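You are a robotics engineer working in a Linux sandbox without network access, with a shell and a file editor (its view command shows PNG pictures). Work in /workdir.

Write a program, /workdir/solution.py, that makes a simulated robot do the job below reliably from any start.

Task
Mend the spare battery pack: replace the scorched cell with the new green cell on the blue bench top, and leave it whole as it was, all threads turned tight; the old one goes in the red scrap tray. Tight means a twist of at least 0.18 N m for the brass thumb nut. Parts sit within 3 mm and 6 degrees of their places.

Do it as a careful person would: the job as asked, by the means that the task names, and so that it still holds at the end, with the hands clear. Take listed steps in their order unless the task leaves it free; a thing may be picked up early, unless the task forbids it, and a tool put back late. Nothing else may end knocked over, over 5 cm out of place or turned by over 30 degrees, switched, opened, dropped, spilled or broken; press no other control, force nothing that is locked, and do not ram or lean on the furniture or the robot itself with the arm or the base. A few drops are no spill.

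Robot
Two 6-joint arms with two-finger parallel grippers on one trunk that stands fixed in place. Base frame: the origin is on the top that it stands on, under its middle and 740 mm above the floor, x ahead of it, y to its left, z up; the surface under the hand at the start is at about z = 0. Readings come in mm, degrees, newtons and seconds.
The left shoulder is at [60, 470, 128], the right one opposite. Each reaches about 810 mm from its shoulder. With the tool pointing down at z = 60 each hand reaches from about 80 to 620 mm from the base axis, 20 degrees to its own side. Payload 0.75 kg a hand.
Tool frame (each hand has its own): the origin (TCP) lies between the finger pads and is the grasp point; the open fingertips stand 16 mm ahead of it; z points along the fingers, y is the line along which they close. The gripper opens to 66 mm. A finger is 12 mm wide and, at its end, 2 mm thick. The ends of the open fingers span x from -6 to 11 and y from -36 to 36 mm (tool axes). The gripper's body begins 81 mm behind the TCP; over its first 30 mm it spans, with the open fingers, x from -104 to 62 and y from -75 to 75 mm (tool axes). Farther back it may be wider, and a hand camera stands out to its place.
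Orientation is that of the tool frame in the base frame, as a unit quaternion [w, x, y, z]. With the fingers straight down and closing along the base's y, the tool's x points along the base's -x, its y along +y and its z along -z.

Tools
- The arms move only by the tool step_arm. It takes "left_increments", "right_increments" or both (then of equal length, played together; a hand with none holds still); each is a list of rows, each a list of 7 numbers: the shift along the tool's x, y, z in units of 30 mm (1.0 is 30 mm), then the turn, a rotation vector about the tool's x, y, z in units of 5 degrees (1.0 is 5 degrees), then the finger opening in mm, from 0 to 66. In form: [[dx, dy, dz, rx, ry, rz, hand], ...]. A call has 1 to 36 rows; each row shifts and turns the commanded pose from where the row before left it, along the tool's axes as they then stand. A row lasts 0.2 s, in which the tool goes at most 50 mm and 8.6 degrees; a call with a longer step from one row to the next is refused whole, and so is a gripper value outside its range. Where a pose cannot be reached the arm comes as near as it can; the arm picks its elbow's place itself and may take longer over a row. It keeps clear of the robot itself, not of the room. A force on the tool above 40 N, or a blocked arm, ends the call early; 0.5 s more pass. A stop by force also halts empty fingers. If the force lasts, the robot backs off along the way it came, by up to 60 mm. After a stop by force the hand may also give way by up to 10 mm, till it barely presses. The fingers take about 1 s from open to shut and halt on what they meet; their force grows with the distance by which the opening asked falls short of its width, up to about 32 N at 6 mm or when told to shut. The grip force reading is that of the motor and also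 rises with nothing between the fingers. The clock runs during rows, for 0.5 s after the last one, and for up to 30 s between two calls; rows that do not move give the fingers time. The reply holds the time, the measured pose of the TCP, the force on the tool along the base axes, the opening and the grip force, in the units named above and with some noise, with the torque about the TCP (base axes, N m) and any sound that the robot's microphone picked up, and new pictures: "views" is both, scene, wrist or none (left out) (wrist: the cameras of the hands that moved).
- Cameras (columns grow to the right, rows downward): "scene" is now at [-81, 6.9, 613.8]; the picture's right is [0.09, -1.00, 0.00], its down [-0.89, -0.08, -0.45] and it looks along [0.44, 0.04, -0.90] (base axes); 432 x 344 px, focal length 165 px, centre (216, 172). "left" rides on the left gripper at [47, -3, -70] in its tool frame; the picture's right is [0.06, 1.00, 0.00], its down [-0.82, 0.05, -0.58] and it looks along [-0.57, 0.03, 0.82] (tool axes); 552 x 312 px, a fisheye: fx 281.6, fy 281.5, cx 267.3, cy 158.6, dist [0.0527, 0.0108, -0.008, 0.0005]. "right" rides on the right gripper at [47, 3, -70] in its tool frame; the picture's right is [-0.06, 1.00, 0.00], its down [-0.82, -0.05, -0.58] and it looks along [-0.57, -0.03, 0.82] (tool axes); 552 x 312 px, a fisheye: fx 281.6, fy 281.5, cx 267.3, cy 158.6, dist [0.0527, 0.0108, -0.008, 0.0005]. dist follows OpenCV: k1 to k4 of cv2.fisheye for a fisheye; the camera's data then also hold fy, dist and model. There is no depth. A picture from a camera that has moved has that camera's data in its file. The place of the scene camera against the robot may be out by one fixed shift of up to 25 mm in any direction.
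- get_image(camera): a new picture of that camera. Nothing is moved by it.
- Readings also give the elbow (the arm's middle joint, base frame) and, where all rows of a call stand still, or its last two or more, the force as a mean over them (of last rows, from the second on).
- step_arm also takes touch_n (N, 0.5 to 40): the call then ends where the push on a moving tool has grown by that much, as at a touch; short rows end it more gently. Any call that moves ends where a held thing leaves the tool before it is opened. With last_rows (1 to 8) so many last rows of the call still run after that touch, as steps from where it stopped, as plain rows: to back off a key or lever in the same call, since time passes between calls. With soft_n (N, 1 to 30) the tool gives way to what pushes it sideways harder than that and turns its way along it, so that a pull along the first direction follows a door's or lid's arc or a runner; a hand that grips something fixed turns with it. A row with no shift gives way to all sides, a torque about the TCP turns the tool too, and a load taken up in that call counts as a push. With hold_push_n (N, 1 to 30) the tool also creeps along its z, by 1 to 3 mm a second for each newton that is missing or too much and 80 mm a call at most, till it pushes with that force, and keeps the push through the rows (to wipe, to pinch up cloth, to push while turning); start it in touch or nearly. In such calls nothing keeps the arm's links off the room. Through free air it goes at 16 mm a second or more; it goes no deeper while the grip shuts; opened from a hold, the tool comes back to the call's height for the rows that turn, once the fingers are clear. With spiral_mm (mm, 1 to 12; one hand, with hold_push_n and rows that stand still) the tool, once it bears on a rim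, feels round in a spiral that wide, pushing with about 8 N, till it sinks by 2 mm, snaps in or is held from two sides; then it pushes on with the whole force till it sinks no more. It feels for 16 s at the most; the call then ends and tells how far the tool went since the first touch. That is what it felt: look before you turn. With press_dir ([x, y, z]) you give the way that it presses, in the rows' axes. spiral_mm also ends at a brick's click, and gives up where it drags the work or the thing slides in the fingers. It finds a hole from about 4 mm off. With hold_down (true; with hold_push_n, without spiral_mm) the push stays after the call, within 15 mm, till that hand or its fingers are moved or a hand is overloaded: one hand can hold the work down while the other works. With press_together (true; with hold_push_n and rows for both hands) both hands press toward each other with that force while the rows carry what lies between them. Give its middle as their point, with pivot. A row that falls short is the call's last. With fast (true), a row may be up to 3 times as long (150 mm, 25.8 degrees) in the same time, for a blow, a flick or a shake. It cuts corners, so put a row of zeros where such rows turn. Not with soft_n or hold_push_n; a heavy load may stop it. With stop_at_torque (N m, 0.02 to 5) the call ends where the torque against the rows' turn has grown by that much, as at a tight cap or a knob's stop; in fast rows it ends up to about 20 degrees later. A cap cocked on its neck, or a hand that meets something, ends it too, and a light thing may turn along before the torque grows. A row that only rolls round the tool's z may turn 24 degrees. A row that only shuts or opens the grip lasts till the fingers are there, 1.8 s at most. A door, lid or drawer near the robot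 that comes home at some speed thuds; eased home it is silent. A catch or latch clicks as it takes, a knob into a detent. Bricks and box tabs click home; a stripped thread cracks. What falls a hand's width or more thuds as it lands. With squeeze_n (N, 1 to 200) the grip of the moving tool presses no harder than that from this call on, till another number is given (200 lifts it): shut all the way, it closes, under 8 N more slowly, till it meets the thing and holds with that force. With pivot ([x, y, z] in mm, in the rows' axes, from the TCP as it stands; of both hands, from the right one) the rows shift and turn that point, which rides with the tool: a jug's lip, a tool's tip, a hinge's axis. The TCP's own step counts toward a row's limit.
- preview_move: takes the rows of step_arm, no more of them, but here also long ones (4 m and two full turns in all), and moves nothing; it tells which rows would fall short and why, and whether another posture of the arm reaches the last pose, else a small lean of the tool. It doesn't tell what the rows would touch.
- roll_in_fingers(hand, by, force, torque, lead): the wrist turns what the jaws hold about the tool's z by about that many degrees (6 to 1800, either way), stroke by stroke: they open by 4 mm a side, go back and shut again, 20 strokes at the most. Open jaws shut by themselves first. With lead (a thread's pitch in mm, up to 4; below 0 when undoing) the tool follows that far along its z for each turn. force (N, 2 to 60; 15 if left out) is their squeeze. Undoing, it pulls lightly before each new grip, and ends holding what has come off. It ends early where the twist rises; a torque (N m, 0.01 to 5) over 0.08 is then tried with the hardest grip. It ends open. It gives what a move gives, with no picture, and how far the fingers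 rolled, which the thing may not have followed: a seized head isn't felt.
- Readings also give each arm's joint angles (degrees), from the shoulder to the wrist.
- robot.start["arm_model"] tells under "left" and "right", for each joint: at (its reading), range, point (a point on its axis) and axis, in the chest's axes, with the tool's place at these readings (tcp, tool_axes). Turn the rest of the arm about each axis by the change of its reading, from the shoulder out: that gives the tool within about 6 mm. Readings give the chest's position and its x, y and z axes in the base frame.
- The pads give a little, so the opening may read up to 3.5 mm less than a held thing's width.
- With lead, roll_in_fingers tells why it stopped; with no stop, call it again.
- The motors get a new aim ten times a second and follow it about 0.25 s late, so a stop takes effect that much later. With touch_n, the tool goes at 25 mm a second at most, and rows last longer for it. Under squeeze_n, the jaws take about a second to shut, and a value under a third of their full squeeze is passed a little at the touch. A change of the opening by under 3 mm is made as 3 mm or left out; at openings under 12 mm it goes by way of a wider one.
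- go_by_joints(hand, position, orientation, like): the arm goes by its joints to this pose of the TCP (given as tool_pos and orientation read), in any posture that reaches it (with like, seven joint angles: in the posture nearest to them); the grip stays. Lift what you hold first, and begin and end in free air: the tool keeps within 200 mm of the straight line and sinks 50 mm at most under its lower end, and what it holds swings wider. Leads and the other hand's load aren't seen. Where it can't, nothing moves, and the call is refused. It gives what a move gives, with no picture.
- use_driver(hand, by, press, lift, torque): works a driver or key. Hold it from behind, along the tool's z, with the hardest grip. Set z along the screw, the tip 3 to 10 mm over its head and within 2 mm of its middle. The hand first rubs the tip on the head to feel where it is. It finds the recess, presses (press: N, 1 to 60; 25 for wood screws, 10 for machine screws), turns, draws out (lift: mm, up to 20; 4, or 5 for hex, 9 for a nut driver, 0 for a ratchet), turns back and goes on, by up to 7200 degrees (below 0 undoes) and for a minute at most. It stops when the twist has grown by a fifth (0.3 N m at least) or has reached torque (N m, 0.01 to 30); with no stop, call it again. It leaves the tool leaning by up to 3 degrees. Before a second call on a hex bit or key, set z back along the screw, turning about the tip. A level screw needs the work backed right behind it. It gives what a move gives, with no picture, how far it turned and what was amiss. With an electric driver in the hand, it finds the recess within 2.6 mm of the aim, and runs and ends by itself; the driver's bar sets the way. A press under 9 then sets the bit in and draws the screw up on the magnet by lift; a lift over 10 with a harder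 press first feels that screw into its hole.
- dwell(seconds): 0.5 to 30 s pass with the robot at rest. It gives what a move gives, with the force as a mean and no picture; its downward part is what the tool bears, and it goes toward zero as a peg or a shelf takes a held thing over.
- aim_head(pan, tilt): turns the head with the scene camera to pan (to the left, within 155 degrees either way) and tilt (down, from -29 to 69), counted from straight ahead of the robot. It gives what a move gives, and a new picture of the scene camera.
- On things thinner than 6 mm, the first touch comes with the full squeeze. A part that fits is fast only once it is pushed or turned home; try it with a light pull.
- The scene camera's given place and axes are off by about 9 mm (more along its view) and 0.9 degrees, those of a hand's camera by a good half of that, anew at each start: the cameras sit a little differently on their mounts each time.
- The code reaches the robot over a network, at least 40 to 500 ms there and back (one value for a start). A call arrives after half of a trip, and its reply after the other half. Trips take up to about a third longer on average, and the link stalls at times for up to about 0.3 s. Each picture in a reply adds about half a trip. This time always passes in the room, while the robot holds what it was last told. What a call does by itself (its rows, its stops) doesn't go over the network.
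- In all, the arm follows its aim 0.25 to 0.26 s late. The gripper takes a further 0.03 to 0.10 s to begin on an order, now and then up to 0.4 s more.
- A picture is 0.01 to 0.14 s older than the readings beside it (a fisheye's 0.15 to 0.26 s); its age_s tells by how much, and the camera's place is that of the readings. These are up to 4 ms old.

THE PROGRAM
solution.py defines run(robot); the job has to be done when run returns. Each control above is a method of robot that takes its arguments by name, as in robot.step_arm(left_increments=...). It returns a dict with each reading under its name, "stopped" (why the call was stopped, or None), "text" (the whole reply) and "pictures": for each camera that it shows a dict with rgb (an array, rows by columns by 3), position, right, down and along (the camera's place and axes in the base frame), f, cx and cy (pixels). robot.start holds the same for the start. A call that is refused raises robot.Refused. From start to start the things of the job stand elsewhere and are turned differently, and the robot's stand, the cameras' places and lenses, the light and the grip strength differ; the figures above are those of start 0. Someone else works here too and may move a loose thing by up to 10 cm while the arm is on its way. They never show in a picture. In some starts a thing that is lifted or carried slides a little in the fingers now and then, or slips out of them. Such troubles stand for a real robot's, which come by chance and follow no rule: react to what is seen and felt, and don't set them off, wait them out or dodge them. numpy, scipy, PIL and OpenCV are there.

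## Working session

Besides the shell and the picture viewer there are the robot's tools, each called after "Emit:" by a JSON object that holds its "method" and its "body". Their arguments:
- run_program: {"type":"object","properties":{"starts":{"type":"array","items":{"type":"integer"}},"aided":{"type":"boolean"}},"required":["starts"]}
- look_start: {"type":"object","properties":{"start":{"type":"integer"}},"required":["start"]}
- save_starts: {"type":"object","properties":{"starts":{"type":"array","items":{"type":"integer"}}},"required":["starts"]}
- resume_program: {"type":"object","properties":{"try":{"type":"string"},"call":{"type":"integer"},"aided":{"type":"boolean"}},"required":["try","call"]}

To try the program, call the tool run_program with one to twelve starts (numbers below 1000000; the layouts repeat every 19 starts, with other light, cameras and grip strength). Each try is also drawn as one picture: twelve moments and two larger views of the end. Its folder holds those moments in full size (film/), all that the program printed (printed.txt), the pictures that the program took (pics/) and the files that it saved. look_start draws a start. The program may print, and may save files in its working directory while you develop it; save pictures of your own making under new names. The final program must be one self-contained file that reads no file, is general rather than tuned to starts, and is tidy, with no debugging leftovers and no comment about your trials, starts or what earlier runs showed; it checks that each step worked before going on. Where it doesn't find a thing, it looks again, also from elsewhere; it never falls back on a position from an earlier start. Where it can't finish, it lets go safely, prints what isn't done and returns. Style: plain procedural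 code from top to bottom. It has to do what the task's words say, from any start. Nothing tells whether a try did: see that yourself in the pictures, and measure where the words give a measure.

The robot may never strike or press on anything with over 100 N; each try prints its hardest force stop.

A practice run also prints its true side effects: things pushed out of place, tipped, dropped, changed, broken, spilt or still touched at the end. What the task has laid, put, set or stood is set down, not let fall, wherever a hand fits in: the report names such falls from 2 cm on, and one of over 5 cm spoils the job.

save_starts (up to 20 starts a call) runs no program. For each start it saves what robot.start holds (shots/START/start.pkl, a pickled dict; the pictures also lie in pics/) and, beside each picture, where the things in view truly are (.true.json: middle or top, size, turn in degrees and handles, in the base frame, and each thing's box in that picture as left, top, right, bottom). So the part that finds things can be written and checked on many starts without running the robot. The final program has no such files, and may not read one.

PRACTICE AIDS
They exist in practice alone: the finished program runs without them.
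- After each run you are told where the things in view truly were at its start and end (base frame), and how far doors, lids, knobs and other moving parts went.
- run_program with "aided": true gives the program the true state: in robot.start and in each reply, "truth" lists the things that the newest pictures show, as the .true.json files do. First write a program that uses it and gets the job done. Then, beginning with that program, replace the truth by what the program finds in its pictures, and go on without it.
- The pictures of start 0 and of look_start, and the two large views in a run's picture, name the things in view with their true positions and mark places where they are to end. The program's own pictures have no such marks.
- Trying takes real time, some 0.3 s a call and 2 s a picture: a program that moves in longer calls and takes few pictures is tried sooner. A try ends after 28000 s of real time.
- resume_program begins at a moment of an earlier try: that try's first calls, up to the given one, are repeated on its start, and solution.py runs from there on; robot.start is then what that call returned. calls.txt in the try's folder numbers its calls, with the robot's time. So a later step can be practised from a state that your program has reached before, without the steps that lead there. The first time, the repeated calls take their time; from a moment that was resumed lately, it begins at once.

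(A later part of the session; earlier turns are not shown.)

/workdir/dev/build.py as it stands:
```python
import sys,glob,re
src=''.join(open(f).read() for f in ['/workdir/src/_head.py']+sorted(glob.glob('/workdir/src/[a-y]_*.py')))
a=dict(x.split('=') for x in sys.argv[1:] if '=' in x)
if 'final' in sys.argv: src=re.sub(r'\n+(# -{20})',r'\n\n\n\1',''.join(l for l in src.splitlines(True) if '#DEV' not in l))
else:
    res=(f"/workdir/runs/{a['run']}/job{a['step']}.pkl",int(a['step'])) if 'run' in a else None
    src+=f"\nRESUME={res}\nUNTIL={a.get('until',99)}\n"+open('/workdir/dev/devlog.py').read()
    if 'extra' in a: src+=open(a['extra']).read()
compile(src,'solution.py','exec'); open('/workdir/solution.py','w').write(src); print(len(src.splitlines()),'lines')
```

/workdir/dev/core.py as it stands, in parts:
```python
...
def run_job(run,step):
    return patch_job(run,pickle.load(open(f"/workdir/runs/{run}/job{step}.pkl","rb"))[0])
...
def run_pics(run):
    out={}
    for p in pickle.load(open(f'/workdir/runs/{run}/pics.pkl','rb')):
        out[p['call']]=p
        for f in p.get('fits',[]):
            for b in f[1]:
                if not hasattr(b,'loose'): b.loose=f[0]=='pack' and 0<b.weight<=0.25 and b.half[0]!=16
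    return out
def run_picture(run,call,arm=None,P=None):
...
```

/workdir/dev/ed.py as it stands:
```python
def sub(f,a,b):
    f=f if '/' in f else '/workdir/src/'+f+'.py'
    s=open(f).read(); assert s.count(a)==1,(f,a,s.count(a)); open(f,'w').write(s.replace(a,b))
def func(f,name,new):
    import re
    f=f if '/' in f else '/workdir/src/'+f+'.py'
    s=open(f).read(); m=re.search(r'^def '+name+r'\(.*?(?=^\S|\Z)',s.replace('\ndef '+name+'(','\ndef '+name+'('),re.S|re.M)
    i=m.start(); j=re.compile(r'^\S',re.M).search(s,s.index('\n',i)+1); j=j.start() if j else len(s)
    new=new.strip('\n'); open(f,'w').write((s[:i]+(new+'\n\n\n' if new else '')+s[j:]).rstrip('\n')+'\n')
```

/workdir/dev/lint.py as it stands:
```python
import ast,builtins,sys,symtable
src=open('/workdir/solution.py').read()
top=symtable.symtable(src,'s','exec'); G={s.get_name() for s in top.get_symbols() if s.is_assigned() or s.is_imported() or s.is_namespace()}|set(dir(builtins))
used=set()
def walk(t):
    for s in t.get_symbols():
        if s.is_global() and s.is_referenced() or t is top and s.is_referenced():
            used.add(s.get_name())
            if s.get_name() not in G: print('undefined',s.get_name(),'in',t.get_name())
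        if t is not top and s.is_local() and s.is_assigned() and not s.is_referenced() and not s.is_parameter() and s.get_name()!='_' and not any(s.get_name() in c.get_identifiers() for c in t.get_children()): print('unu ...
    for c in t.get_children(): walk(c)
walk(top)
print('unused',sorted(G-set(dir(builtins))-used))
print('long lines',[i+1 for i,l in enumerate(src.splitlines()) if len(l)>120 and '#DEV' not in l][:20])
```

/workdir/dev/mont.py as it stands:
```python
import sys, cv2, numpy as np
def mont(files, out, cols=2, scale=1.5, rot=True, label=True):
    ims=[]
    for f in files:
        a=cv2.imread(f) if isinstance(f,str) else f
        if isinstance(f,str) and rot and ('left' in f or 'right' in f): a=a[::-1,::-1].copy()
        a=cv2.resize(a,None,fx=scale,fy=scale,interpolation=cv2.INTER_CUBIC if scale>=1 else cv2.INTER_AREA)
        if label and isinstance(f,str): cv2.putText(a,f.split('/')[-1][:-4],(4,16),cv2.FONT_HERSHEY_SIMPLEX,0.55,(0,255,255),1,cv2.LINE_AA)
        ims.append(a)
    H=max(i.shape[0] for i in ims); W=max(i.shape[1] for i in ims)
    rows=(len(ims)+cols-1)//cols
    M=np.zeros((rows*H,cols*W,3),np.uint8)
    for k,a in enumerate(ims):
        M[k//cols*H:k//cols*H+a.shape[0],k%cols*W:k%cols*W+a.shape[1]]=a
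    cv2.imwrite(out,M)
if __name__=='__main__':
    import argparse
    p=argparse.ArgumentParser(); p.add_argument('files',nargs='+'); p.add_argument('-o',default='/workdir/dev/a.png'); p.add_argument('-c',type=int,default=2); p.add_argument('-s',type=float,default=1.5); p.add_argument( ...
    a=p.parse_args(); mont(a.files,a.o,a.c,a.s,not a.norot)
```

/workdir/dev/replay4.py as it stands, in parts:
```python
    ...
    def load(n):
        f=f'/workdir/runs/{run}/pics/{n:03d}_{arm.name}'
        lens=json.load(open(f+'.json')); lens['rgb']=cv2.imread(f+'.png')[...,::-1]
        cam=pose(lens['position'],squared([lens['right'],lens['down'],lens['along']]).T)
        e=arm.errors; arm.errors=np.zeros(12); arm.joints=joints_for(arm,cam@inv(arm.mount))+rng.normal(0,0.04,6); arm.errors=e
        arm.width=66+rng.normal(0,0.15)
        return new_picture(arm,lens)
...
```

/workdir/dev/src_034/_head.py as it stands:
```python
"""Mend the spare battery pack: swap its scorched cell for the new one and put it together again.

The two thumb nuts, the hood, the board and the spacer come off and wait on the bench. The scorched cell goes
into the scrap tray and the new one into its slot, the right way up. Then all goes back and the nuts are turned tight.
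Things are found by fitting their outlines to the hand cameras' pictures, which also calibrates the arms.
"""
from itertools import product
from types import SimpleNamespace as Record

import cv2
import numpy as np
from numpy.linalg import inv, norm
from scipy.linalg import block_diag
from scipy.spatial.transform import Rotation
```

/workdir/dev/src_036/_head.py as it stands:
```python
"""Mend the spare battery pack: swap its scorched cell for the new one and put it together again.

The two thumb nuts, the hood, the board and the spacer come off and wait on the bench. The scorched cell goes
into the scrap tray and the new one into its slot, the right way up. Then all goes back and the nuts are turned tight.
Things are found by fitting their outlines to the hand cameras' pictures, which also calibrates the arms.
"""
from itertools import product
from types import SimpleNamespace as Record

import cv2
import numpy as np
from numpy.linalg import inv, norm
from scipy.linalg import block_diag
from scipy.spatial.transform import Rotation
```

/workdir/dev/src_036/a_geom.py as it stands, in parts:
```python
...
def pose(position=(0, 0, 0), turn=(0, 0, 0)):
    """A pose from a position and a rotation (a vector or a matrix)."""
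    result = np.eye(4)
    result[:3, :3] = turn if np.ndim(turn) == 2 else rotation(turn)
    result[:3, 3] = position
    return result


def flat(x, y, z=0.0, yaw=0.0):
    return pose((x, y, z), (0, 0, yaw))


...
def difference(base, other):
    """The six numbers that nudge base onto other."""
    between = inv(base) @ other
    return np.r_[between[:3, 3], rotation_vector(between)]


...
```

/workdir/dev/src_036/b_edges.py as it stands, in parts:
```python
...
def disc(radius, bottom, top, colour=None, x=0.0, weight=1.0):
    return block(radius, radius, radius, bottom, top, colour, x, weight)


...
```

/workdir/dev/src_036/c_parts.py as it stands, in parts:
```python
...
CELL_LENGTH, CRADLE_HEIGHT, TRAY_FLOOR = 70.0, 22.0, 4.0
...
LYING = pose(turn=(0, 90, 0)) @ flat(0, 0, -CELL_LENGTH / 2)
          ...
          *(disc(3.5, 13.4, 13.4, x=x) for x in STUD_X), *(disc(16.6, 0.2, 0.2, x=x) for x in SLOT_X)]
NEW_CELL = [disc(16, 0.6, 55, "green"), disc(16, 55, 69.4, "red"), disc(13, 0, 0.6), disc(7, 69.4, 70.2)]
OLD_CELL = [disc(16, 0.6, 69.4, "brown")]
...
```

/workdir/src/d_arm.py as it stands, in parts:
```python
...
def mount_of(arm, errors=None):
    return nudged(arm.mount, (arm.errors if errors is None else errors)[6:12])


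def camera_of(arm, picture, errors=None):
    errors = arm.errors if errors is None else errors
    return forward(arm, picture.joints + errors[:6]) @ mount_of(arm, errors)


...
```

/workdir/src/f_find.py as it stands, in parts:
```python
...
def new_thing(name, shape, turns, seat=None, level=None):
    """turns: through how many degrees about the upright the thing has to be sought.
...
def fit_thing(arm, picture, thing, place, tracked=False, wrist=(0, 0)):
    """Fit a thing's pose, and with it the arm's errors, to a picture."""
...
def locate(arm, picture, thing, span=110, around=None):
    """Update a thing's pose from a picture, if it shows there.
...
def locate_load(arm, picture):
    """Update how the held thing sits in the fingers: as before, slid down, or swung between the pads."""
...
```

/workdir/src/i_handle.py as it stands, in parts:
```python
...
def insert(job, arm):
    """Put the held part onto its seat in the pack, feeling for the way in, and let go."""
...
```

View /workdir/dev/a.png

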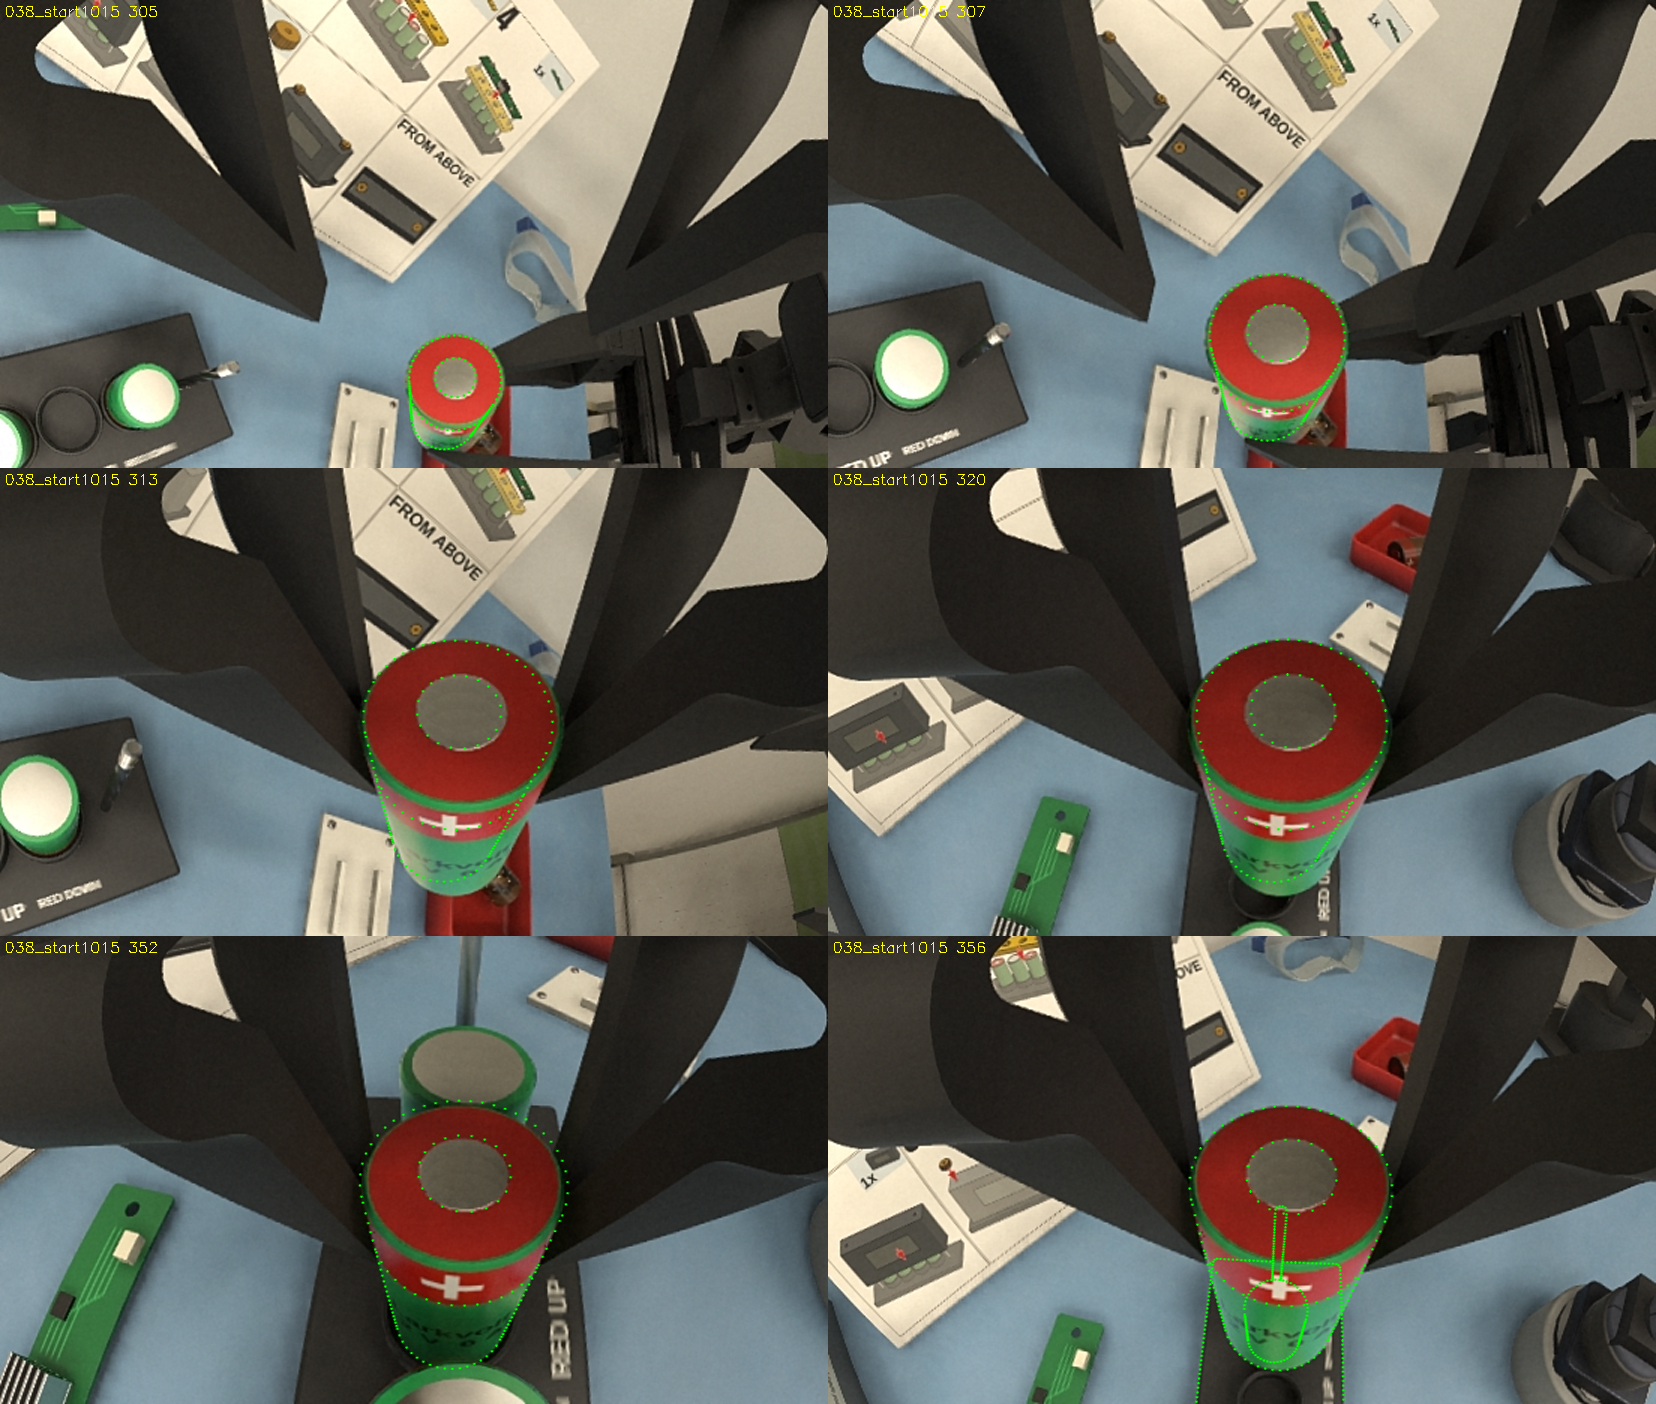

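```bash
cd /workdir && cat > dev/hold2.py <<'EOF'
exec(open('/workdir/dev/core.py').read())
def shapes(r,flip):
    s=NEW_CELL+([disc(r,70,70)] if r else [])
    return [Record(**{**vars(b), "bottom": CELL_LENGTH - b.top, "top": CELL_LENGTH - b.bottom}) for b in s] if flip else s
R=[]
def log_hold(arm,picture,fits,fit): R.append(fit)
for run,calls in (('038_start1015',(356,360)),('028_start118',None),('028_start121',None),('027_start114',None),('027_start115',None),('027_start120',None),('028_start128',None)):
    P=run_pics(run); calls=calls or [c for c,p in P.items() if p['load']=='new cell' and p['name']=='left'][1:3]
    for c in calls:
        arm,pic=run_picture(run,c,P=P); h=[f for f in pic.info['fits'] if f[0]=='hold'][0]; flip=h[1][0].bottom>10
        out=[]
        for r in (0,14.4,14.7,15,15.3):
            arm.load=new_thing('new cell',shapes(r,flip),360); arm.hold=mount_of(arm)@h[2]; h0=arm.hold; locate_load(arm,pic); f=R[-1]
            out.append('%s:%.2f/%d'%(r,f.share,f.support))
        print(run,c,'flip' if flip else 'red up',*out)
EOF
python3 dev/hold2.py
```

```text
038_start1015 356 red up 0:0.92/168 14.4:0.74/138 14.7:0.83/174 15:0.92/210 15.3:0.90/204
038_start1015 360 red up 0:0.92/167 14.4:0.75/139 14.7:0.83/170 15:0.92/208 15.3:0.90/206
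028_start118 314 red up 0:0.90/171 14.4:0.75/148 14.7:0.81/174 15:0.91/214 15.3:0.91/220
028_start118 316 red up 0:0.86/156 14.4:0.71/136 14.7:0.78/163 15:0.87/200 15.3:0.87/200
028_start121 311 red up 0:0.92/169 14.4:0.75/146 14.7:0.82/173 15:0.90/207 15.3:0.91/215
028_start121 313 red up 0:0.88/156 14.4:0.74/141 14.7:0.81/169 15:0.89/202 15.3:0.89/205
027_start114 311 red up 0:0.86/150 14.4:0.69/123 14.7:0.78/159 15:0.86/193 15.3:0.88/204
027_start114 313 red up 0:0.94/176 14.4:0.76/150 14.7:0.83/180 15:0.92/220 15.3:0.94/229
027_start115 320 red up 0:0.90/169 14.4:0.75/146 14.7:0.81/172 15:0.91/214 15.3:0.91/217
027_start115 322 red up 0:0.91/170 14.4:0.75/147 14.7:0.81/172 15:0.90/212 15.3:0.91/218
027_start120 313 red up 0:0.90/161 14.4:0.73/134 14.7:0.80/161 15:0.89/199 15.3:0.89/204
027_start120 315 red up 0:0.90/164 14.4:0.75/144 14.7:0.85/184 15:0.91/210 15.3:0.91/210
028_start128 371 red up 0:0.90/165 14.4:0.73/142 14.7:0.80/170 15:0.91/213 15.3:0.91/218
028_start128 373 red up 0:0.87/154 14.4:0.72/135 14.7:0.78/161 15:0.88/203 15.3:0.88/206
```

```bash
cd /workdir && python3 - <<'EOF'
import sys; sys.path.insert(0,'/workdir/dev')
from ed import *
sub('c_parts','''NEW_CELL = [disc(16, 0.6, 55, "green"), disc(16, 55, 69.4, "red"), disc(13, 0, 0.6), disc(7, 69.4, 70.2)]''',
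'''NEW_CELL = [disc(16, 0.6, 55, "green"), disc(16, 55, 69.4, "red"), disc(13, 0, 0.6), disc(7, 69.4, 70.2),
            disc(15.2, 70, 70)]''')
EOF
cat > dev/hold3.py <<'EOF'
exec(open('/workdir/dev/core.py').read())
R=[]
def log_hold(arm,picture,fits,fit): R.append(fit)
run='038_start1015'; P=run_pics(run)
arm,pic=run_picture(run,360,P=P); true=[f for f in pic.info['fits'] if f[0]=='hold'][0][2]
for c in (313,316,318,320):
    arm,pic=run_picture(run,c,P=P); h=[f for f in pic.info['fits'] if f[0]=='hold'][0]
    if c==313: hold=mount_of(arm)@h[3]
    arm.load=new_thing('new cell',NEW_CELL,360); arm.hold=hold; locate_load(arm,pic); hold=arm.hold; f=R[-1]
    print(c,'%.2f/%d'%(f.share,f.support),difference(true,f.relative))
for run in ['038_start1015']+[r for r in sorted(os.listdir('/workdir/runs')) if r[:3] in ('028',) and r!='028_start142']:
    T={t['call']:t for t in pickle.load(open(f'/workdir/runs/{run}/trace.pkl','rb'))}; P=run_pics(run)
    cs=[c for c,p in sorted(P.items()) if 'locate_offered' in T[c]['by'] and p['name']=='left']; c=cs[-1]
    name,shape,rel,prior=P[c]['fits'][-1]
    later=[k for k,p in sorted(P.items()) if k>c and p['load']=='new cell' and p['name']=='left']; k=360 if run[:3]=='038' else later[1]
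    job=run_job(run,7); arm,pic=run_picture(run,c,job.left,P)
    seen=new_thing(name,NEW_CELL,360); seen.doubt=np.array([4,4,3,1,1,1]); place=camera_of(arm,pic)@prior
    fits=[fit_thing(arm,pic,seen,place@pose(s)) for s in product((0,-8,8),repeat=3)]
    f=max(fits,key=lambda f:f.support)
    print(run,'%.2f/%.1f/%d'%(f.share,f.colour,f.support),'vs old fit',difference(rel,f.relative)[:3])
EOF
python3 dev/hold3.py
```

```text
313 0.54/74 [ 5.88  1.95 -3.03 -0.98 -3.76 89.67]
316 0.70/115 [ 4.21  0.69 -0.89 -2.41 -3.14 89.62]
318 0.94/212 [ 1.87 -0.6   0.07 -2.25 -1.24 89.65]
320 0.92/211 [ 1.66 -0.63  0.08 -2.16 -1.04 89.64]
038_start1015 0.76/0.8/124 vs old fit [-0.44  0.7   3.93]
028_start116 0.81/0.8/142 vs old fit [-0.02  0.15 -0.23]
028_start117 0.84/0.7/153 vs old fit [-0.    0.23  0.1 ]
028_start118 0.84/0.7/153 vs old fit [0.03 0.28 0.2 ]
028_start119 0.81/0.7/143 vs old fit [ 0.02  0.07 -0.64]
028_start121 0.83/0.7/146 vs old fit [-0.03  0.12 -0.68]
028_start122 0.85/0.7/156 vs old fit [0.   0.27 0.21]
028_start128 0.70/0.7/108 vs old fit [ 0.    0.09 -0.04]
028_start129 0.83/0.6/148 vs old fit [ 0.02  0.28 -0.51]
028_start130 0.76/0.7/127 vs old fit [-0.03  0.06 -0.31]
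028_start132 0.78/0.7/131 vs old fit [-0.02  0.27  0.09]
028_start145 0.72/0.8/110 vs old fit [0.34 0.87 0.72]
```

```bash
cd /workdir && cat > dev/hold4.py <<'EOF'
exec(open('/workdir/dev/core.py').read())
R=[]
def log_hold(arm,picture,fits,fit): R.append(fit)
for run in [r for r in sorted(os.listdir('/workdir/runs')) if r[:3] in ('028','027') and r!='028_start142'][int(sys.argv[1])::4]:
    T={t['call']:t for t in pickle.load(open(f'/workdir/runs/{run}/trace.pkl','rb'))}; P=run_pics(run); job=run_job(run,8); out=[]
    for c,p in sorted(P.items()):
        if 'locate_offered' in T[c]['by']: continue
        for name,shape,rel,prior in p.get('fits',[]):
            held=name=='hold' and p['load']=='new cell' and p['name']=='right'
            if rel is None or not (name=='new cell' or held): continue
            res=[]
            for sh in (NEW_CELL[:-1],NEW_CELL):
                arm,pic=run_picture(run,c,getattr(job,p['name']),P)
                thing=new_thing('new cell',sh,360,level=CRADLE_HEIGHT if p['name']=='right' else None)
                if held: arm.load=thing; arm.hold=mount_of(arm)@prior; locate_load(arm,pic); f=R[-1]
                elif prior is None: f=locate(arm,pic,thing,120,flat(200,-150,CRADLE_HEIGHT)@LYING)
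                else: thing.pose=camera_of(arm,pic)@prior; f=locate(arm,pic,thing,0)
                res.append(f)
            a,b=res
            out.append(('h' if held else p['name'][0])+('%.2f>%.2f(%.1f)'%(a.share,b.share,norm(a.relative[:3,3]-b.relative[:3,3])) if a and b else str((bool(a),bool(b)))))
    print(run,*out,flush=True)
EOF
(OMP_NUM_THREADS=1 python3 dev/hold4.py 0 > dev/o0.txt 2>&1 &) ; OMP_NUM_THREADS=1 python3 dev/hold4.py 1 > dev/o1.txt 2>&1; sleep 10; cat dev/o0.txt dev/o1.txt
```

```text
027_start114 r0.77>0.79(0.2) r0.85>0.86(0.1) r0.81>0.81(0.2) r0.80>0.80(0.0) h0.78>0.78(0.0) h0.80>0.80(0.0) h0.80>0.80(0.0) l0.87>0.83(0.5)
027_start124 r0.83>0.84(0.8) r0.72>0.74(0.3) r0.70>0.73(0.1) r0.73>0.73(0.0) h0.74>0.74(0.0) h0.75>0.75(0.0) h0.76>0.76(0.0) l0.84>0.79(0.4)
027_start130 r0.82>0.84(0.7) r0.82>0.82(0.3) r0.78>0.79(0.0) r0.79>0.79(0.0) h0.74>0.75(0.0) h0.77>0.77(0.0) h0.79>0.80(0.0) l0.87>0.80(0.3)
028_start116 r(False, False) r0.83>0.84(0.1) r0.73>0.74(0.1) r0.70>0.70(0.1) r0.75>0.76(0.1) r0.73>0.73(0.0) h0.76>0.76(0.0) h0.81>0.81(0.0) h0.74>0.74(0.0) l0.89>0.85(0.7)
028_start121 r0.89>0.90(0.6) r0.87>0.88(0.2) r0.80>0.81(0.0) r0.80>0.81(0.0) h0.77>0.77(0.0) h0.79>0.79(0.0) h0.79>0.79(0.0) l0.82>0.81(0.4)
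028_start130 r0.84>0.85(0.6) r0.82>0.83(0.2) r0.75>0.76(0.1) r0.77>0.77(0.0) h0.78>0.78(0.0) h0.78>0.78(0.0) h0.79>0.80(0.0) l0.86>0.78(0.1)
027_start115 r0.88>0.88(0.0) r0.86>0.87(0.0) r0.80>0.81(0.2) r0.80>0.80(0.0) h0.81>0.81(0.0) h0.79>0.79(0.0) h0.80>0.80(0.0) l0.83>0.81(0.7)
027_start125 r0.76>0.78(0.2) r0.82>0.83(0.1) r0.73>0.74(0.1) r0.76>0.76(0.1) r0.70>0.73(0.1) r0.72>0.72(0.0) h0.74>0.73(0.0) h0.74>0.74(0.0) h0.75>0.75(0.0) l0.85>0.82(0.4)
027_start131 r0.92>0.92(0.5) r0.89>0.89(0.1) r0.83>0.83(0.0) r0.82>0.82(0.0) h0.79>0.80(0.0) h0.82>0.82(0.0) h0.80>0.80(0.0) l0.94>0.89(0.1)
028_start117 r0.74>0.76(0.4) r0.85>0.86(0.2) r0.77>0.78(0.1) r0.77>0.77(0.0) h0.74>0.74(0.0) h0.80>0.80(0.0) h0.80>0.80(0.0) l0.86>0.82(0.3)
028_start122 r0.79>0.81(0.2) r0.82>0.84(0.2) r0.76>0.78(0.0) r0.76>0.76(0.0) h0.76>0.76(0.0) h0.80>0.80(0.0) h0.78>0.78(0.0) l0.87>0.82(0.3)
028_start132 r0.88>0.88(0.0) r0.87>0.88(0.1) r0.72>0.74(0.3) r0.77>0.77(0.0) h0.79>0.79(0.0) h0.77>0.77(0.0) h0.78>0.78(0.0) l0.84>0.81(0.6)
```

```bash
cd /workdir && cp -r src dev/src_039 && python3 dev/build.py final && python3 dev/lint.py; grep -n "DEV\|log_note\|dev_" solution.py; cp solution.py dev/final_039.py; diff dev/final_037.py solution.py
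```

```text
1930 lines
unused local along in visible_edges
unused local brightness in calibrate_mount
unused local score in search
unused local loose in locate_load
unused local plan in footprint
unused local vacant in dress_pack
unused ['run']
long lines []
275c275,276
< NEW_CELL = [disc(16, 0.6, 55, "green"), disc(16, 55, 69.4, "red"), disc(13, 0, 0.6), disc(7, 69.4, 70.2)]
---
> NEW_CELL = [disc(16, 0.6, 55, "green"), disc(16, 55, 69.4, "red"), disc(13, 0, 0.6), disc(7, 69.4, 70.2),
>             disc(15.2, 70, 70)]
319c320
<                  balance=first_balance(lens["rgb"]), sightings=0, trim=np.zeros(6), opening=66.0,
---
>                  balance=first_balance(lens["rgb"]), sightings=0, demand=0.72, trim=np.zeros(6), opening=66.0,
651c652,656
<     """Update a thing's pose from a picture, if it shows there. Views of the pack also calibrate the arm."""
---
>     """Update a thing's pose from a picture, if it shows there.
> 
>     Views of the pack also calibrate the arm. The first ones weigh most, so they count only if they fit as well as
>     the arm demands; it demands a little less after each that does not.
>     """
652a658
>     early = is_pack and arm.sightings < 3
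663c669
<     if is_pack and thing.pose is not None and arm.sightings < 3 and all(f.share < 0.75 for f in fits):
---
>     if early and thing.pose is not None and all(f.share < 0.75 for f in fits):
666a673,675
>     if fit and early and fit.share < arm.demand:
>         thing.pose, thing.watcher, arm.demand = fit.pose, None, arm.demand - 0.025
>         return fit
1397c1406
<     """Update the pose of a thing that the other hand holds out, which may read it a centimetre off."""
---
>     """Update the pose of a thing that the other hand holds out; the arms may disagree on it, most of all in x."""
1399,1401c1408,1411
<     fits = [fit_thing(arm, picture, thing, thing.pose @ pose(step)) for step in product((0, -8, 8), repeat=3)]
<     fit = max(fits, key=lambda f: f.support)
<     if fit.share > 0.55:
---
>     fits = [fit_thing(arm, picture, thing, flat(drift, 0) @ thing.pose @ pose(step))
>             for drift in (0, -20, 20) for step in product((0, -8, 8), repeat=3)]
>     fit = max((f for f in fits if f.share > 0.55 and f.colour > 0), key=lambda f: f.support, default=None)
>     if fit:
1403c1413
<     return fit.share > 0.55
---
>     return fit is not None
```

Emit:
{"method": "run_program", "body": {"starts": [1024,1025,1026,1027,1028,1029,1030,1031,1032,1033,1034,1035]}}

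```text
start 1024: the program ran to its end; ended at 1675 s after 748 calls; force stops 0; side effects: none; picture: runs/039_start1024/film.png
truly, at the start (base frame, mm): battery pack base middle [182.0, -8.0, 63.0], turned -88.0 degrees; green cell middle [152.0, -179.0, 22.0], turned -90.0 degrees; battery pack hood middle [182.0, -8.0, 65.0], turned -88.0 degrees; brass thumb nut middle [178.0, 84.0, 124.0], turned -88.0 degrees; brass thumb nut middle [185.0, -100.0, 124.0], turned -88.0 degrees; scrap top [190.0, -305.0, 4.0], turned -90.0 degrees; battery leaflet middle [406.0, 85.0, 133.0], turned -95.0 degrees; red scrap tray middle [190.0, -305.0, 16.0], turned -90.0 degrees; safety goggles middle [460.0, -470.0, 37.0], turned -115.0 degrees; bench meter range knob middle [324.0, 429.0, 50.0], turned to 0.0 degrees (shut 0.0, open 180.0)
truly, at the end (base frame, mm): battery pack base middle [182.0, -8.0, 63.0], turned -88.0 degrees; battery pack hood middle [181.0, -8.0, 65.0], turned -88.0 degrees; brass thumb nut middle [178.0, 84.0, 124.0], turned -127.0 degrees; brass thumb nut middle [185.0, -100.0, 124.0], turned 175.0 degrees; scorched cell middle [196.0, -305.0, 20.0], turned -29.0 degrees; scrap top [195.0, -307.0, 4.0], turned -90.0 degrees; bench meter range knob middle [324.0, 429.0, 50.0], turned to 0.0 degrees (shut 0.0, open 180.0); safety goggles middle [460.0, -470.0, 37.0], turned -115.0 degrees; bench meter middle [446.0, 500.0, 45.0], turned -85.0 degrees; red scrap tray middle [195.0, -307.0, 16.0], turned -90.0 degrees; battery leaflet middle [406.0, 85.0, 133.0], turned -95.0 degrees
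truly, parts that move: bench meter range knob turns from 0 (shut) to 180 (open) degrees: 0 at the start, 0 to 0 on the way, 0 at the end
Trying again: the nut slipped out of the left hand.
Trying again: a nut cannot be set upright.
Trying again: the nut cannot be found.
The pack is mended.

start 1025: the program ran to its end; ended at 1350 s after 638 calls; force stops 0; side effects: none; picture: runs/039_start1025/film.png
truly, at the start (base frame, mm): battery pack base middle [160.0, 133.0, 63.0], turned -120.0 degrees; green cell middle [252.0, -129.0, 22.0], turned -90.0 degrees; battery pack hood middle [160.0, 133.0, 65.0], turned -120.0 degrees; brass thumb nut middle [206.0, 213.0, 124.0], turned -120.0 degrees; brass thumb nut middle [113.0, 54.0, 124.0], turned -120.0 degrees; scrap top [290.0, -255.0, 4.0], turned -90.0 degrees; bench meter range knob middle [424.0, 479.0, 50.0], turned to 0.0 degrees (shut 0.0, open 180.0); bench meter middle [545.0, 550.0, 45.0], turned -85.0 degrees; safety goggles middle [560.0, -420.0, 37.0], turned -115.0 degrees; red scrap tray middle [290.0, -255.0, 16.0], turned -90.0 degrees
truly, at the end (base frame, mm): battery pack base middle [159.0, 134.0, 63.0], turned -120.0 degrees; battery pack hood middle [157.0, 134.0, 65.0], turned -120.0 degrees; brass thumb nut middle [205.0, 214.0, 124.0], turned 168.0 degrees; brass thumb nut middle [112.0, 55.0, 124.0], turned -145.0 degrees; scorched cell middle [293.0, -256.0, 20.0], turned -60.0 degrees; scrap top [290.0, -255.0, 4.0], turned -90.0 degrees; bench meter range knob middle [424.0, 479.0, 50.0], turned to 0.0 degrees (shut 0.0, open 180.0); red scrap tray middle [290.0, -255.0, 16.0], turned -90.0 degrees; safety goggles middle [560.0, -420.0, 37.0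], turned -115.0 degrees; bench meter middle [545.0, 550.0, 45.0], turned -85.0 degrees
truly, parts that move: bench meter range knob turns from 0 (shut) to 180 (open) degrees: 0 at the start, 0 to 0 on the way, 0 at the end
The pack is mended.

start 1026: the program ran to its end; ended at 1491 s after 659 calls; force stops 0; side effects: none; picture: runs/039_start1026/film.png
truly, at the start (base frame, mm): battery pack base middle [175.0, 52.0, 63.0], turned -95.0 degrees; green cell middle [302.0, -79.0, 22.0], turned -90.0 degrees; battery pack hood middle [175.0, 52.0, 65.0], turned -95.0 degrees; brass thumb nut middle [183.0, 144.0, 124.0], turned -95.0 degrees; brass thumb nut middle [166.0, -39.0, 124.0], turned -95.0 degrees; scrap top [340.0, -205.0, 4.0], turned -90.0 degrees; battery leaflet middle [499.0, 217.0, 133.0], turned -82.0 degrees; red scrap tray middle [340.0, -205.0, 16.0], turned -90.0 degrees
truly, at the end (base frame, mm): battery pack base middle [174.0, 53.0, 63.0], turned -95.0 degrees; battery pack hood middle [174.0, 54.0, 65.0], turned -95.0 degrees; brass thumb nut middle [183.0, 144.0, 124.0], turned -164.0 degrees; brass thumb nut middle [166.0, -39.0, 124.0], turned -174.0 degrees; scorched cell middle [347.0, -209.0, 20.0], turned -60.0 degrees; scrap top [342.0, -208.0, 4.0], turned -90.0 degrees; battery leaflet middle [499.0, 217.0, 133.0], turned -82.0 degrees; red scrap tray middle [342.0, -208.0, 16.0], turned -90.0 degrees; safety goggles middle [610.0, -370.0, 37.0], turned -115.0 degrees
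truly, parts that move: bench meter range knob turns from 0 (shut) to 180 (open) degrees: 0 at the start, 0 to 0 on the way, 0 at the end
The pack is mended.

start 1027: the program ran to its end; ended at 1666 s after 652 calls; force stops 0; side effects: none; picture: runs/039_start1027/film.png
truly, at the start (base frame, mm): battery pack base middle [254.0, 160.0, 63.0], turned -130.0 degrees; green cell middle [302.0, -79.0, 22.0], turned -90.0 degrees; battery pack hood middle [254.0, 160.0, 65.0], turned -130.0 degrees; brass thumb nut middle [313.0, 231.0, 124.0], turned -130.0 degrees; brass thumb nut middle [195.0, 90.0, 124.0], turned -130.0 degrees; scrap top [340.0, -205.0, 4.0], turned -90.0 degrees; bench meter range knob middle [474.0, 529.0, 50.0], turned to 0.0 degrees (shut 0.0, open 180.0); bench meter middle [595.0, 600.0, 45.0], turned -85.0 degrees; red scrap tray middle [340.0, -205.0, 16.0], turned -90.0 degrees; safety goggles middle [610.0, -370.0, 37.0], turned -115.0 degrees
truly, at the end (base frame, mm): battery pack base middle [253.0, 161.0, 63.0], turned -130.0 degrees; battery pack hood middle [252.0, 160.0, 65.0], turned -131.0 degrees; brass thumb nut middle [312.0, 231.0, 124.0], turned 160.0 degrees; brass thumb nut middle [193.0, 91.0, 124.0], turned 159.0 degrees; scorched cell middle [344.0, -205.0, 20.0], turned -60.0 degrees; scrap top [340.0, -205.0, 4.0], turned -90.0 degrees; red scrap tray middle [340.0, -205.0, 16.0], turned -90.0 degrees; safety goggles middle [610.0, -370.0, 37.0], turned -115.0 degrees; bench meter middle [595.0, 600.0, 45.0], turned -85.0 degrees
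truly, parts that move: bench meter range knob turns from 0 (shut) to 180 (open) degrees: 0 at the start, 0 to 0 on the way, 0 at the end
The pack is mended.

start 1028: the program ran to its end; ended at 1407 s after 600 calls; force stops 0; side effects: none; picture: runs/039_start1028/film.png
truly, at the start (base frame, mm): battery pack base middle [140.0, 156.0, 63.0], turned -15.0 degrees; green cell middle [302.0, -79.0, 22.0], turned -90.0 degrees; battery pack hood middle [140.0, 156.0, 65.0], turned -15.0 degrees; brass thumb nut middle [51.0, 181.0, 124.0], turned -15.0 degrees; brass thumb nut middle [228.0, 132.0, 124.0], turned -15.0 degrees; scrap top [375.0, 38.0, 4.0], turned 11.0 degrees; bench meter range knob middle [474.0, 529.0, 50.0], turned to 0.0 degrees (shut 0.0, open 180.0); battery leaflet middle [578.0, 187.0, 133.0], turned -91.0 degrees; bench meter middle [595.0, 600.0, 45.0], turned -85.0 degrees; safety goggles middle [610.0, -370.0, 37.0], turned -115.0 degrees; red scrap tray middle [375.0, 38.0, 16.0], turned 11.0 degrees
truly, at the end (base frame, mm): battery pack base middle [140.0, 158.0, 63.0], turned -15.0 degrees; battery pack hood middle [140.0, 158.0, 65.0], turned -15.0 degrees; brass thumb nut middle [51.0, 182.0, 124.0], turned -86.0 degrees; brass thumb nut middle [229.0, 133.0, 124.0], turned -93.0 degrees; scorched cell middle [384.0, 49.0, 20.0], turned 41.0 degrees; scrap top [373.0, 37.0, 4.0], turned 11.0 degrees; bench meter range knob middle [474.0, 529.0, 50.0], turned to 0.0 degrees (shut 0.0, open 180.0); safety goggles middle [610.0, -370.0, 37.0], turned -115.0 degrees; bench meter middle [595.0, 600.0, 45.0], turned -85.0 degrees; battery leaflet middle [578.0, 187.0, 133.0], turned -91.0 degrees
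truly, parts that move: bench meter range knob turns from 0 (shut) to 180 (open) degrees: 0 at the start, 0 to 0 on the way, 0 at the end
The pack is mended.

start 1029: the program ran to its end; ended at 1380 s after 602 calls; force stops 0; side effects: none; picture: runs/039_start1029/film.png
truly, at the start (base frame, mm): battery pack base middle [155.0, 118.0, 63.0], turned -86.0 degrees; green cell middle [202.0, -79.0, 22.0], turned -90.0 degrees; battery pack hood middle [155.0, 118.0, 65.0], turned -86.0 degrees; brass thumb nut middle [149.0, 209.0, 124.0], turned -86.0 degrees; brass thumb nut middle [161.0, 26.0, 124.0], turned -86.0 degrees; scrap top [240.0, -205.0, 4.0], turned -90.0 degrees; battery leaflet middle [394.0, 236.0, 133.0], turned -104.0 degrees; bench meter range knob middle [374.0, 529.0, 50.0], turned to 0.0 degrees (shut 0.0, open 180.0); bench meter middle [495.0, 600.0, 45.0], turned -85.0 degrees; safety goggles middle [510.0, -370.0, 37.0], turned -115.0 degrees; red scrap tray middle [240.0, -205.0, 16.0], turned -90.0 degrees
truly, at the end (base frame, mm): battery pack base middle [155.0, 118.0, 63.0], turned -86.0 degrees; battery pack hood middle [154.0, 118.0, 65.0], turned -86.0 degrees; brass thumb nut middle [149.0, 210.0, 124.0], turned -170.0 degrees; brass thumb nut middle [161.0, 26.0, 124.0], turned -173.0 degrees; scorched cell middle [237.0, -200.0, 20.0], turned -30.0 degrees; scrap top [246.0, -206.0, 4.0], turned -90.0 degrees; bench meter range knob middle [374.0, 529.0, 50.0], turned to 0.0 degrees (shut 0.0, open 180.0); battery leaflet middle [394.0, 236.0, 133.0], turned -104.0 degrees; safety goggles middle [510.0, -370.0, 37.0], turned -115.0 degrees; bench meter middle [495.0, 600.0, 45.0],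 turned -85.0 degrees; red scrap tray middle [246.0, -206.0, 16.0], turned -90.0 degrees
truly, parts that move: bench meter range knob turns from 0 (shut) to 180 (open) degrees: 0 at the start, 0 to 0 on the way, 0 at the end
The pack is mended.

start 1030: the program ran to its end; ended at 1427 s after 608 calls; force stops 0; side effects: none; picture: runs/039_start1030/film.png
truly, at the start (base frame, mm): battery pack base middle [207.0, 92.0, 63.0], turned -51.0 degrees; green cell middle [252.0, -179.0, 22.0], turned -90.0 degrees; battery pack hood middle [207.0, 92.0, 65.0], turned -51.0 degrees; brass thumb nut middle [149.0, 164.0, 124.0], turned -51.0 degrees; brass thumb nut middle [264.0, 21.0, 124.0], turned -51.0 degrees; scrap top [290.0, -305.0, 4.0], turned -90.0 degrees; bench meter range knob middle [424.0, 429.0, 50.0], turned to 0.0 degrees (shut 0.0, open 180.0); battery leaflet middle [546.0, 68.0, 133.0], turned -85.0 degrees; red scrap tray middle [290.0, -305.0, 16.0], turned -90.0 degrees; bench meter middle [546.0, 500.0, 45.0], turned -85.0 degrees
truly, at the end (base frame, mm): battery pack base middle [206.0, 93.0, 63.0], turned -51.0 degrees; battery pack hood middle [206.0, 94.0, 65.0], turned -51.0 degrees; brass thumb nut middle [149.0, 165.0, 124.0], turned 123.0 degrees; brass thumb nut middle [264.0, 21.0, 124.0], turned -163.0 degrees; scorched cell middle [293.0, -304.0, 20.0], turned -59.0 degrees; scrap top [291.0, -306.0, 4.0], turned -90.0 degrees; bench meter range knob middle [424.0, 429.0, 50.0], turned to 0.0 degrees (shut 0.0, open 180.0); red scrap tray middle [291.0, -306.0, 16.0], turned -90.0 degrees; safety goggles middle [560.0, -470.0, 37.0], turned -115.0 degrees; bench meter middle [546.0,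 500.0, 45.0], turned -85.0 degrees
truly, parts that move: bench meter range knob turns from 0 (shut) to 180 (open) degrees: 0 at the start, 0 to 0 on the way, 0 at the end
The pack is mended.

start 1031: the program ran to its end; ended at 1549 s after 672 calls; force stops 0; side effects: none; picture: runs/039_start1031/film.png
truly, at the start (base frame, mm): battery pack base middle [178.0, 106.0, 63.0], turned -117.0 degrees; green cell middle [152.0, -129.0, 22.0], turned -90.0 degrees; battery pack hood middle [178.0, 106.0, 65.0], turned -117.0 degrees; brass thumb nut middle [220.0, 188.0, 124.0], turned -117.0 degrees; brass thumb nut middle [136.0, 24.0, 124.0], turned -117.0 degrees; scrap top [144.0, -219.0, 4.0], turned 89.0 degrees; bench meter range knob middle [324.0, 479.0, 50.0], turned to 0.0 degrees (shut 0.0, open 180.0); safety goggles middle [460.0, -420.0, 37.0], turned -115.0 degrees; bench meter middle [445.0, 550.0, 45.0], turned -85.0 degrees; red scrap tray middle [144.0, -219.0, 16.0], turned 89.0 degrees
truly, at the end (base frame, mm): battery pack base middle [177.0, 107.0, 63.0], turned -117.0 degrees; battery pack hood middle [176.0, 105.0, 65.0], turned -118.0 degrees; brass thumb nut middle [219.0, 188.0, 124.0], turned 171.0 degrees; brass thumb nut middle [134.0, 25.0, 124.0], turned -57.0 degrees; scorched cell middle [141.0, -216.0, 20.0], turned 0.0 degrees; scrap top [149.0, -220.0, 4.0], turned 90.0 degrees; bench meter range knob middle [324.0, 479.0, 50.0], turned to 0.0 degrees (shut 0.0, open 180.0); safety goggles middle [460.0, -420.0, 37.0], turned -115.0 degrees; bench meter middle [445.0, 550.0, 45.0], turned -85.0 degrees; red scrap tray middle [149.0, -220.0, 16.0], turned 90.0 degrees; battery leaflet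 middle [427.0, -74.0, 133.0], turned -95.0 degrees
truly, parts that move: bench meter range knob turns from 0 (shut) to 180 (open) degrees: 0 at the start, 0 to 0 on the way, 0 at the end
The pack is mended.

start 1032: the program ran to its end; ended at 1499 s after 613 calls; force stops 0; side effects: none; picture: runs/039_start1032/film.png
truly, at the start (base frame, mm): battery pack base middle [226.0, 257.0, 63.0], turned -112.0 degrees; green cell middle [202.0, -79.0, 22.0], turned -90.0 degrees; battery pack hood middle [226.0, 257.0, 65.0], turned -112.0 degrees; brass thumb nut middle [260.0, 342.0, 124.0], turned -112.0 degrees; brass thumb nut middle [192.0, 171.0, 124.0], turned -112.0 degrees; scrap top [240.0, -205.0, 4.0], turned -90.0 degrees; safety goggles middle [510.0, -370.0, 37.0], turned -115.0 degrees; bench meter range knob middle [374.0, 529.0, 50.0], turned to 0.0 degrees (shut 0.0, open 180.0); battery leaflet middle [454.0, 165.0, 133.0], turned -96.0 degrees; red scrap tray middle [240.0, -205.0, 16.0], turned -90.0 degrees
truly, at the end (base frame, mm): battery pack base middle [225.0, 257.0, 63.0], turned -112.0 degrees; battery pack hood middle [225.0, 258.0, 65.0], turned -111.0 degrees; brass thumb nut middle [259.0, 343.0, 124.0], turned 170.0 degrees; brass thumb nut middle [191.0, 172.0, 124.0], turned -163.0 degrees; scorched cell middle [243.0, -205.0, 20.0], turned -29.0 degrees; scrap top [240.0, -205.0, 4.0], turned -90.0 degrees; bench meter range knob middle [374.0, 529.0, 50.0], turned to 0.0 degrees (shut 0.0, open 180.0); safety goggles middle [510.0, -370.0, 37.0], turned -115.0 degrees; bench meter middle [495.0, 600.0, 45.0], turned -85.0 degrees; red scrap tray middle [240.0, -205.0, 16.0], turned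 -90.0 degrees; battery leaflet middle [454.0, 165.0, 133.0], turned -96.0 degrees
truly, parts that move: bench meter range knob turns from 0 (shut) to 180 (open) degrees: 0 at the start, 0 to 0 on the way, 0 at the end
The pack is mended.

start 1033: the program ran to its end; ended at 1299 s after 595 calls; force stops 0; side effects: none; picture: runs/039_start1033/film.png
truly, at the start (base frame, mm): battery pack base middle [211.0, 180.0, 63.0], turned -132.0 degrees; green cell middle [152.0, -129.0, 22.0], turned -90.0 degrees; battery pack hood middle [211.0, 180.0, 65.0], turned -132.0 degrees; brass thumb nut middle [272.0, 249.0, 124.0], turned -132.0 degrees; brass thumb nut middle [150.0, 111.0, 124.0], turned -132.0 degrees; scrap top [190.0, -255.0, 4.0], turned -90.0 degrees; safety goggles middle [460.0, -420.0, 37.0], turned -115.0 degrees; bench meter range knob middle [324.0, 479.0, 50.0], turned to 0.0 degrees (shut 0.0, open 180.0); red scrap tray middle [190.0, -255.0, 16.0], turned -90.0 degrees; bench meter middle [445.0, 550.0, 45.0], turned -85.0 degrees; battery leaflet middle [457.0, 19.0, 133.0], turned -87.0 degrees
truly, at the end (base frame, mm): battery pack base middle [210.0, 181.0, 63.0], turned -132.0 degrees; battery pack hood middle [210.0, 181.0, 65.0], turned -132.0 degrees; brass thumb nut middle [149.0, 112.0, 124.0], turned 180.0 degrees; brass thumb nut middle [271.0, 249.0, 124.0], turned 124.0 degrees; scorched cell middle [192.0, -253.0, 20.0], turned -30.0 degrees; scrap top [197.0, -258.0, 4.0], turned -90.0 degrees; safety goggles middle [460.0, -420.0, 37.0], turned -115.0 degrees; bench meter middle [445.0, 550.0, 45.0], turned -85.0 degrees; red scrap tray middle [197.0, -258.0, 16.0], turned -90.0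 degrees
truly, parts that move: bench meter range knob turns from 0 (shut) to 180 (open) degrees: 0 at the start, 0 to 0 on the way, 0 at the end
The pack is mended.

start 1034: the program ran to its end; ended at 1385 s after 610 calls; force stops 0; side effects: none; picture: runs/039_start1034/film.png
truly, at the start (base frame, mm): battery pack base middle [156.0, 162.0, 63.0], turned -53.0 degrees; green cell middle [202.0, -79.0, 22.0], turned -90.0 degrees; battery pack hood middle [156.0, 162.0, 65.0], turned -53.0 degrees; brass thumb nut middle [101.0, 236.0, 124.0], turned -53.0 degrees; brass thumb nut middle [211.0, 88.0, 124.0], turned -53.0 degrees; scrap top [240.0, -205.0, 4.0], turned -90.0 degrees; bench meter range knob middle [374.0, 529.0, 50.0], turned to 0.0 degrees (shut 0.0, open 180.0); safety goggles middle [510.0, -370.0, 37.0], turned -115.0 degrees; battery leaflet middle [482.0, 114.0, 133.0], turned -94.0 degrees; bench meter middle [495.0, 600.0, 45.0], turned -85.0 degrees; red scrap tray middle [240.0, -205.0, 16.0], turned -90.0 degrees
truly, at the end (base frame, mm): battery pack base middle [156.0, 162.0, 63.0], turned -53.0 degrees; battery pack hood middle [156.0, 163.0, 65.0], turned -53.0 degrees; brass thumb nut middle [101.0, 236.0, 124.0], turned -140.0 degrees; brass thumb nut middle [211.0, 89.0, 124.0], turned -34.0 degrees; scorched cell middle [244.0, -204.0, 20.0], turned -31.0 degrees; scrap top [238.0, -203.0, 4.0], turned -90.0 degrees; bench meter range knob middle [374.0, 529.0, 50.0], turned to 0.0 degrees (shut 0.0, open 180.0); safety goggles middle [510.0, -370.0, 37.0], turned -115.0 degrees; bench meter middle [495.0, 600.0, 45.0], turned -85.0 degrees; red scrap tray middle [238.0, -203.0, 16.0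], turned -90.0 degrees; battery leaflet middle [482.0, 114.0, 133.0], turned -94.0 degrees
truly, parts that move: bench meter range knob turns from 0 (shut) to 180 (open) degrees: 0 at the start, 0 to 0 on the way, 0 at the end
The pack is mended.

start 1035: the program ran to its end; ended at 1406 s after 619 calls; force stops 0; side effects: none; picture: runs/039_start1035/film.png
truly, at the start (base frame, mm): battery pack base middle [111.0, 149.0, 63.0], turned -84.0 degrees; green cell middle [102.0, -79.0, 22.0], turned -90.0 degrees; battery pack hood middle [111.0, 149.0, 65.0], turned -84.0 degrees; brass thumb nut middle [102.0, 241.0, 124.0], turned -84.0 degrees; brass thumb nut middle [121.0, 58.0, 124.0], turned -84.0 degrees; scrap top [140.0, -205.0, 4.0], turned -90.0 degrees; safety goggles middle [410.0, -370.0, 37.0], turned -115.0 degrees; bench meter range knob middle [274.0, 529.0, 50.0], turned to 0.0 degrees (shut 0.0, open 180.0); battery leaflet middle [402.0, 197.0, 133.0], turned -87.0 degrees; bench meter middle [395.0, 600.0, 45.0], turned -85.0 degrees; red scrap tray middle [140.0, -205.0, 16.0], turned -90.0 degrees
truly, at the end (base frame, mm): battery pack base middle [110.0, 150.0, 63.0], turned -84.0 degrees; battery pack hood middle [110.0, 151.0, 65.0], turned -84.0 degrees; brass thumb nut middle [101.0, 241.0, 124.0], turned -176.0 degrees; brass thumb nut middle [120.0, 58.0, 124.0], turned -91.0 degrees; scorched cell middle [145.0, -205.0, 20.0], turned -31.0 degrees; scrap top [142.0, -206.0, 4.0], turned -90.0 degrees; bench meter range knob middle [274.0, 529.0, 50.0], turned to 0.0 degrees (shut 0.0, open 180.0); safety goggles middle [410.0, -370.0, 37.0], turned -115.0 degrees; bench meter middle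 [395.0, 600.0, 45.0], turned -85.0 degrees; battery leaflet middle [402.0, 197.0, 133.0], turned -87.0 degrees; red scrap tray middle [142.0, -206.0, 16.0], turned -90.0 degrees
truly, parts that move: bench meter range knob turns from 0 (shut) to 180 (open) degrees: 0 at the start, 0 to 0 on the way, 0 at the end
The pack is mended.
```

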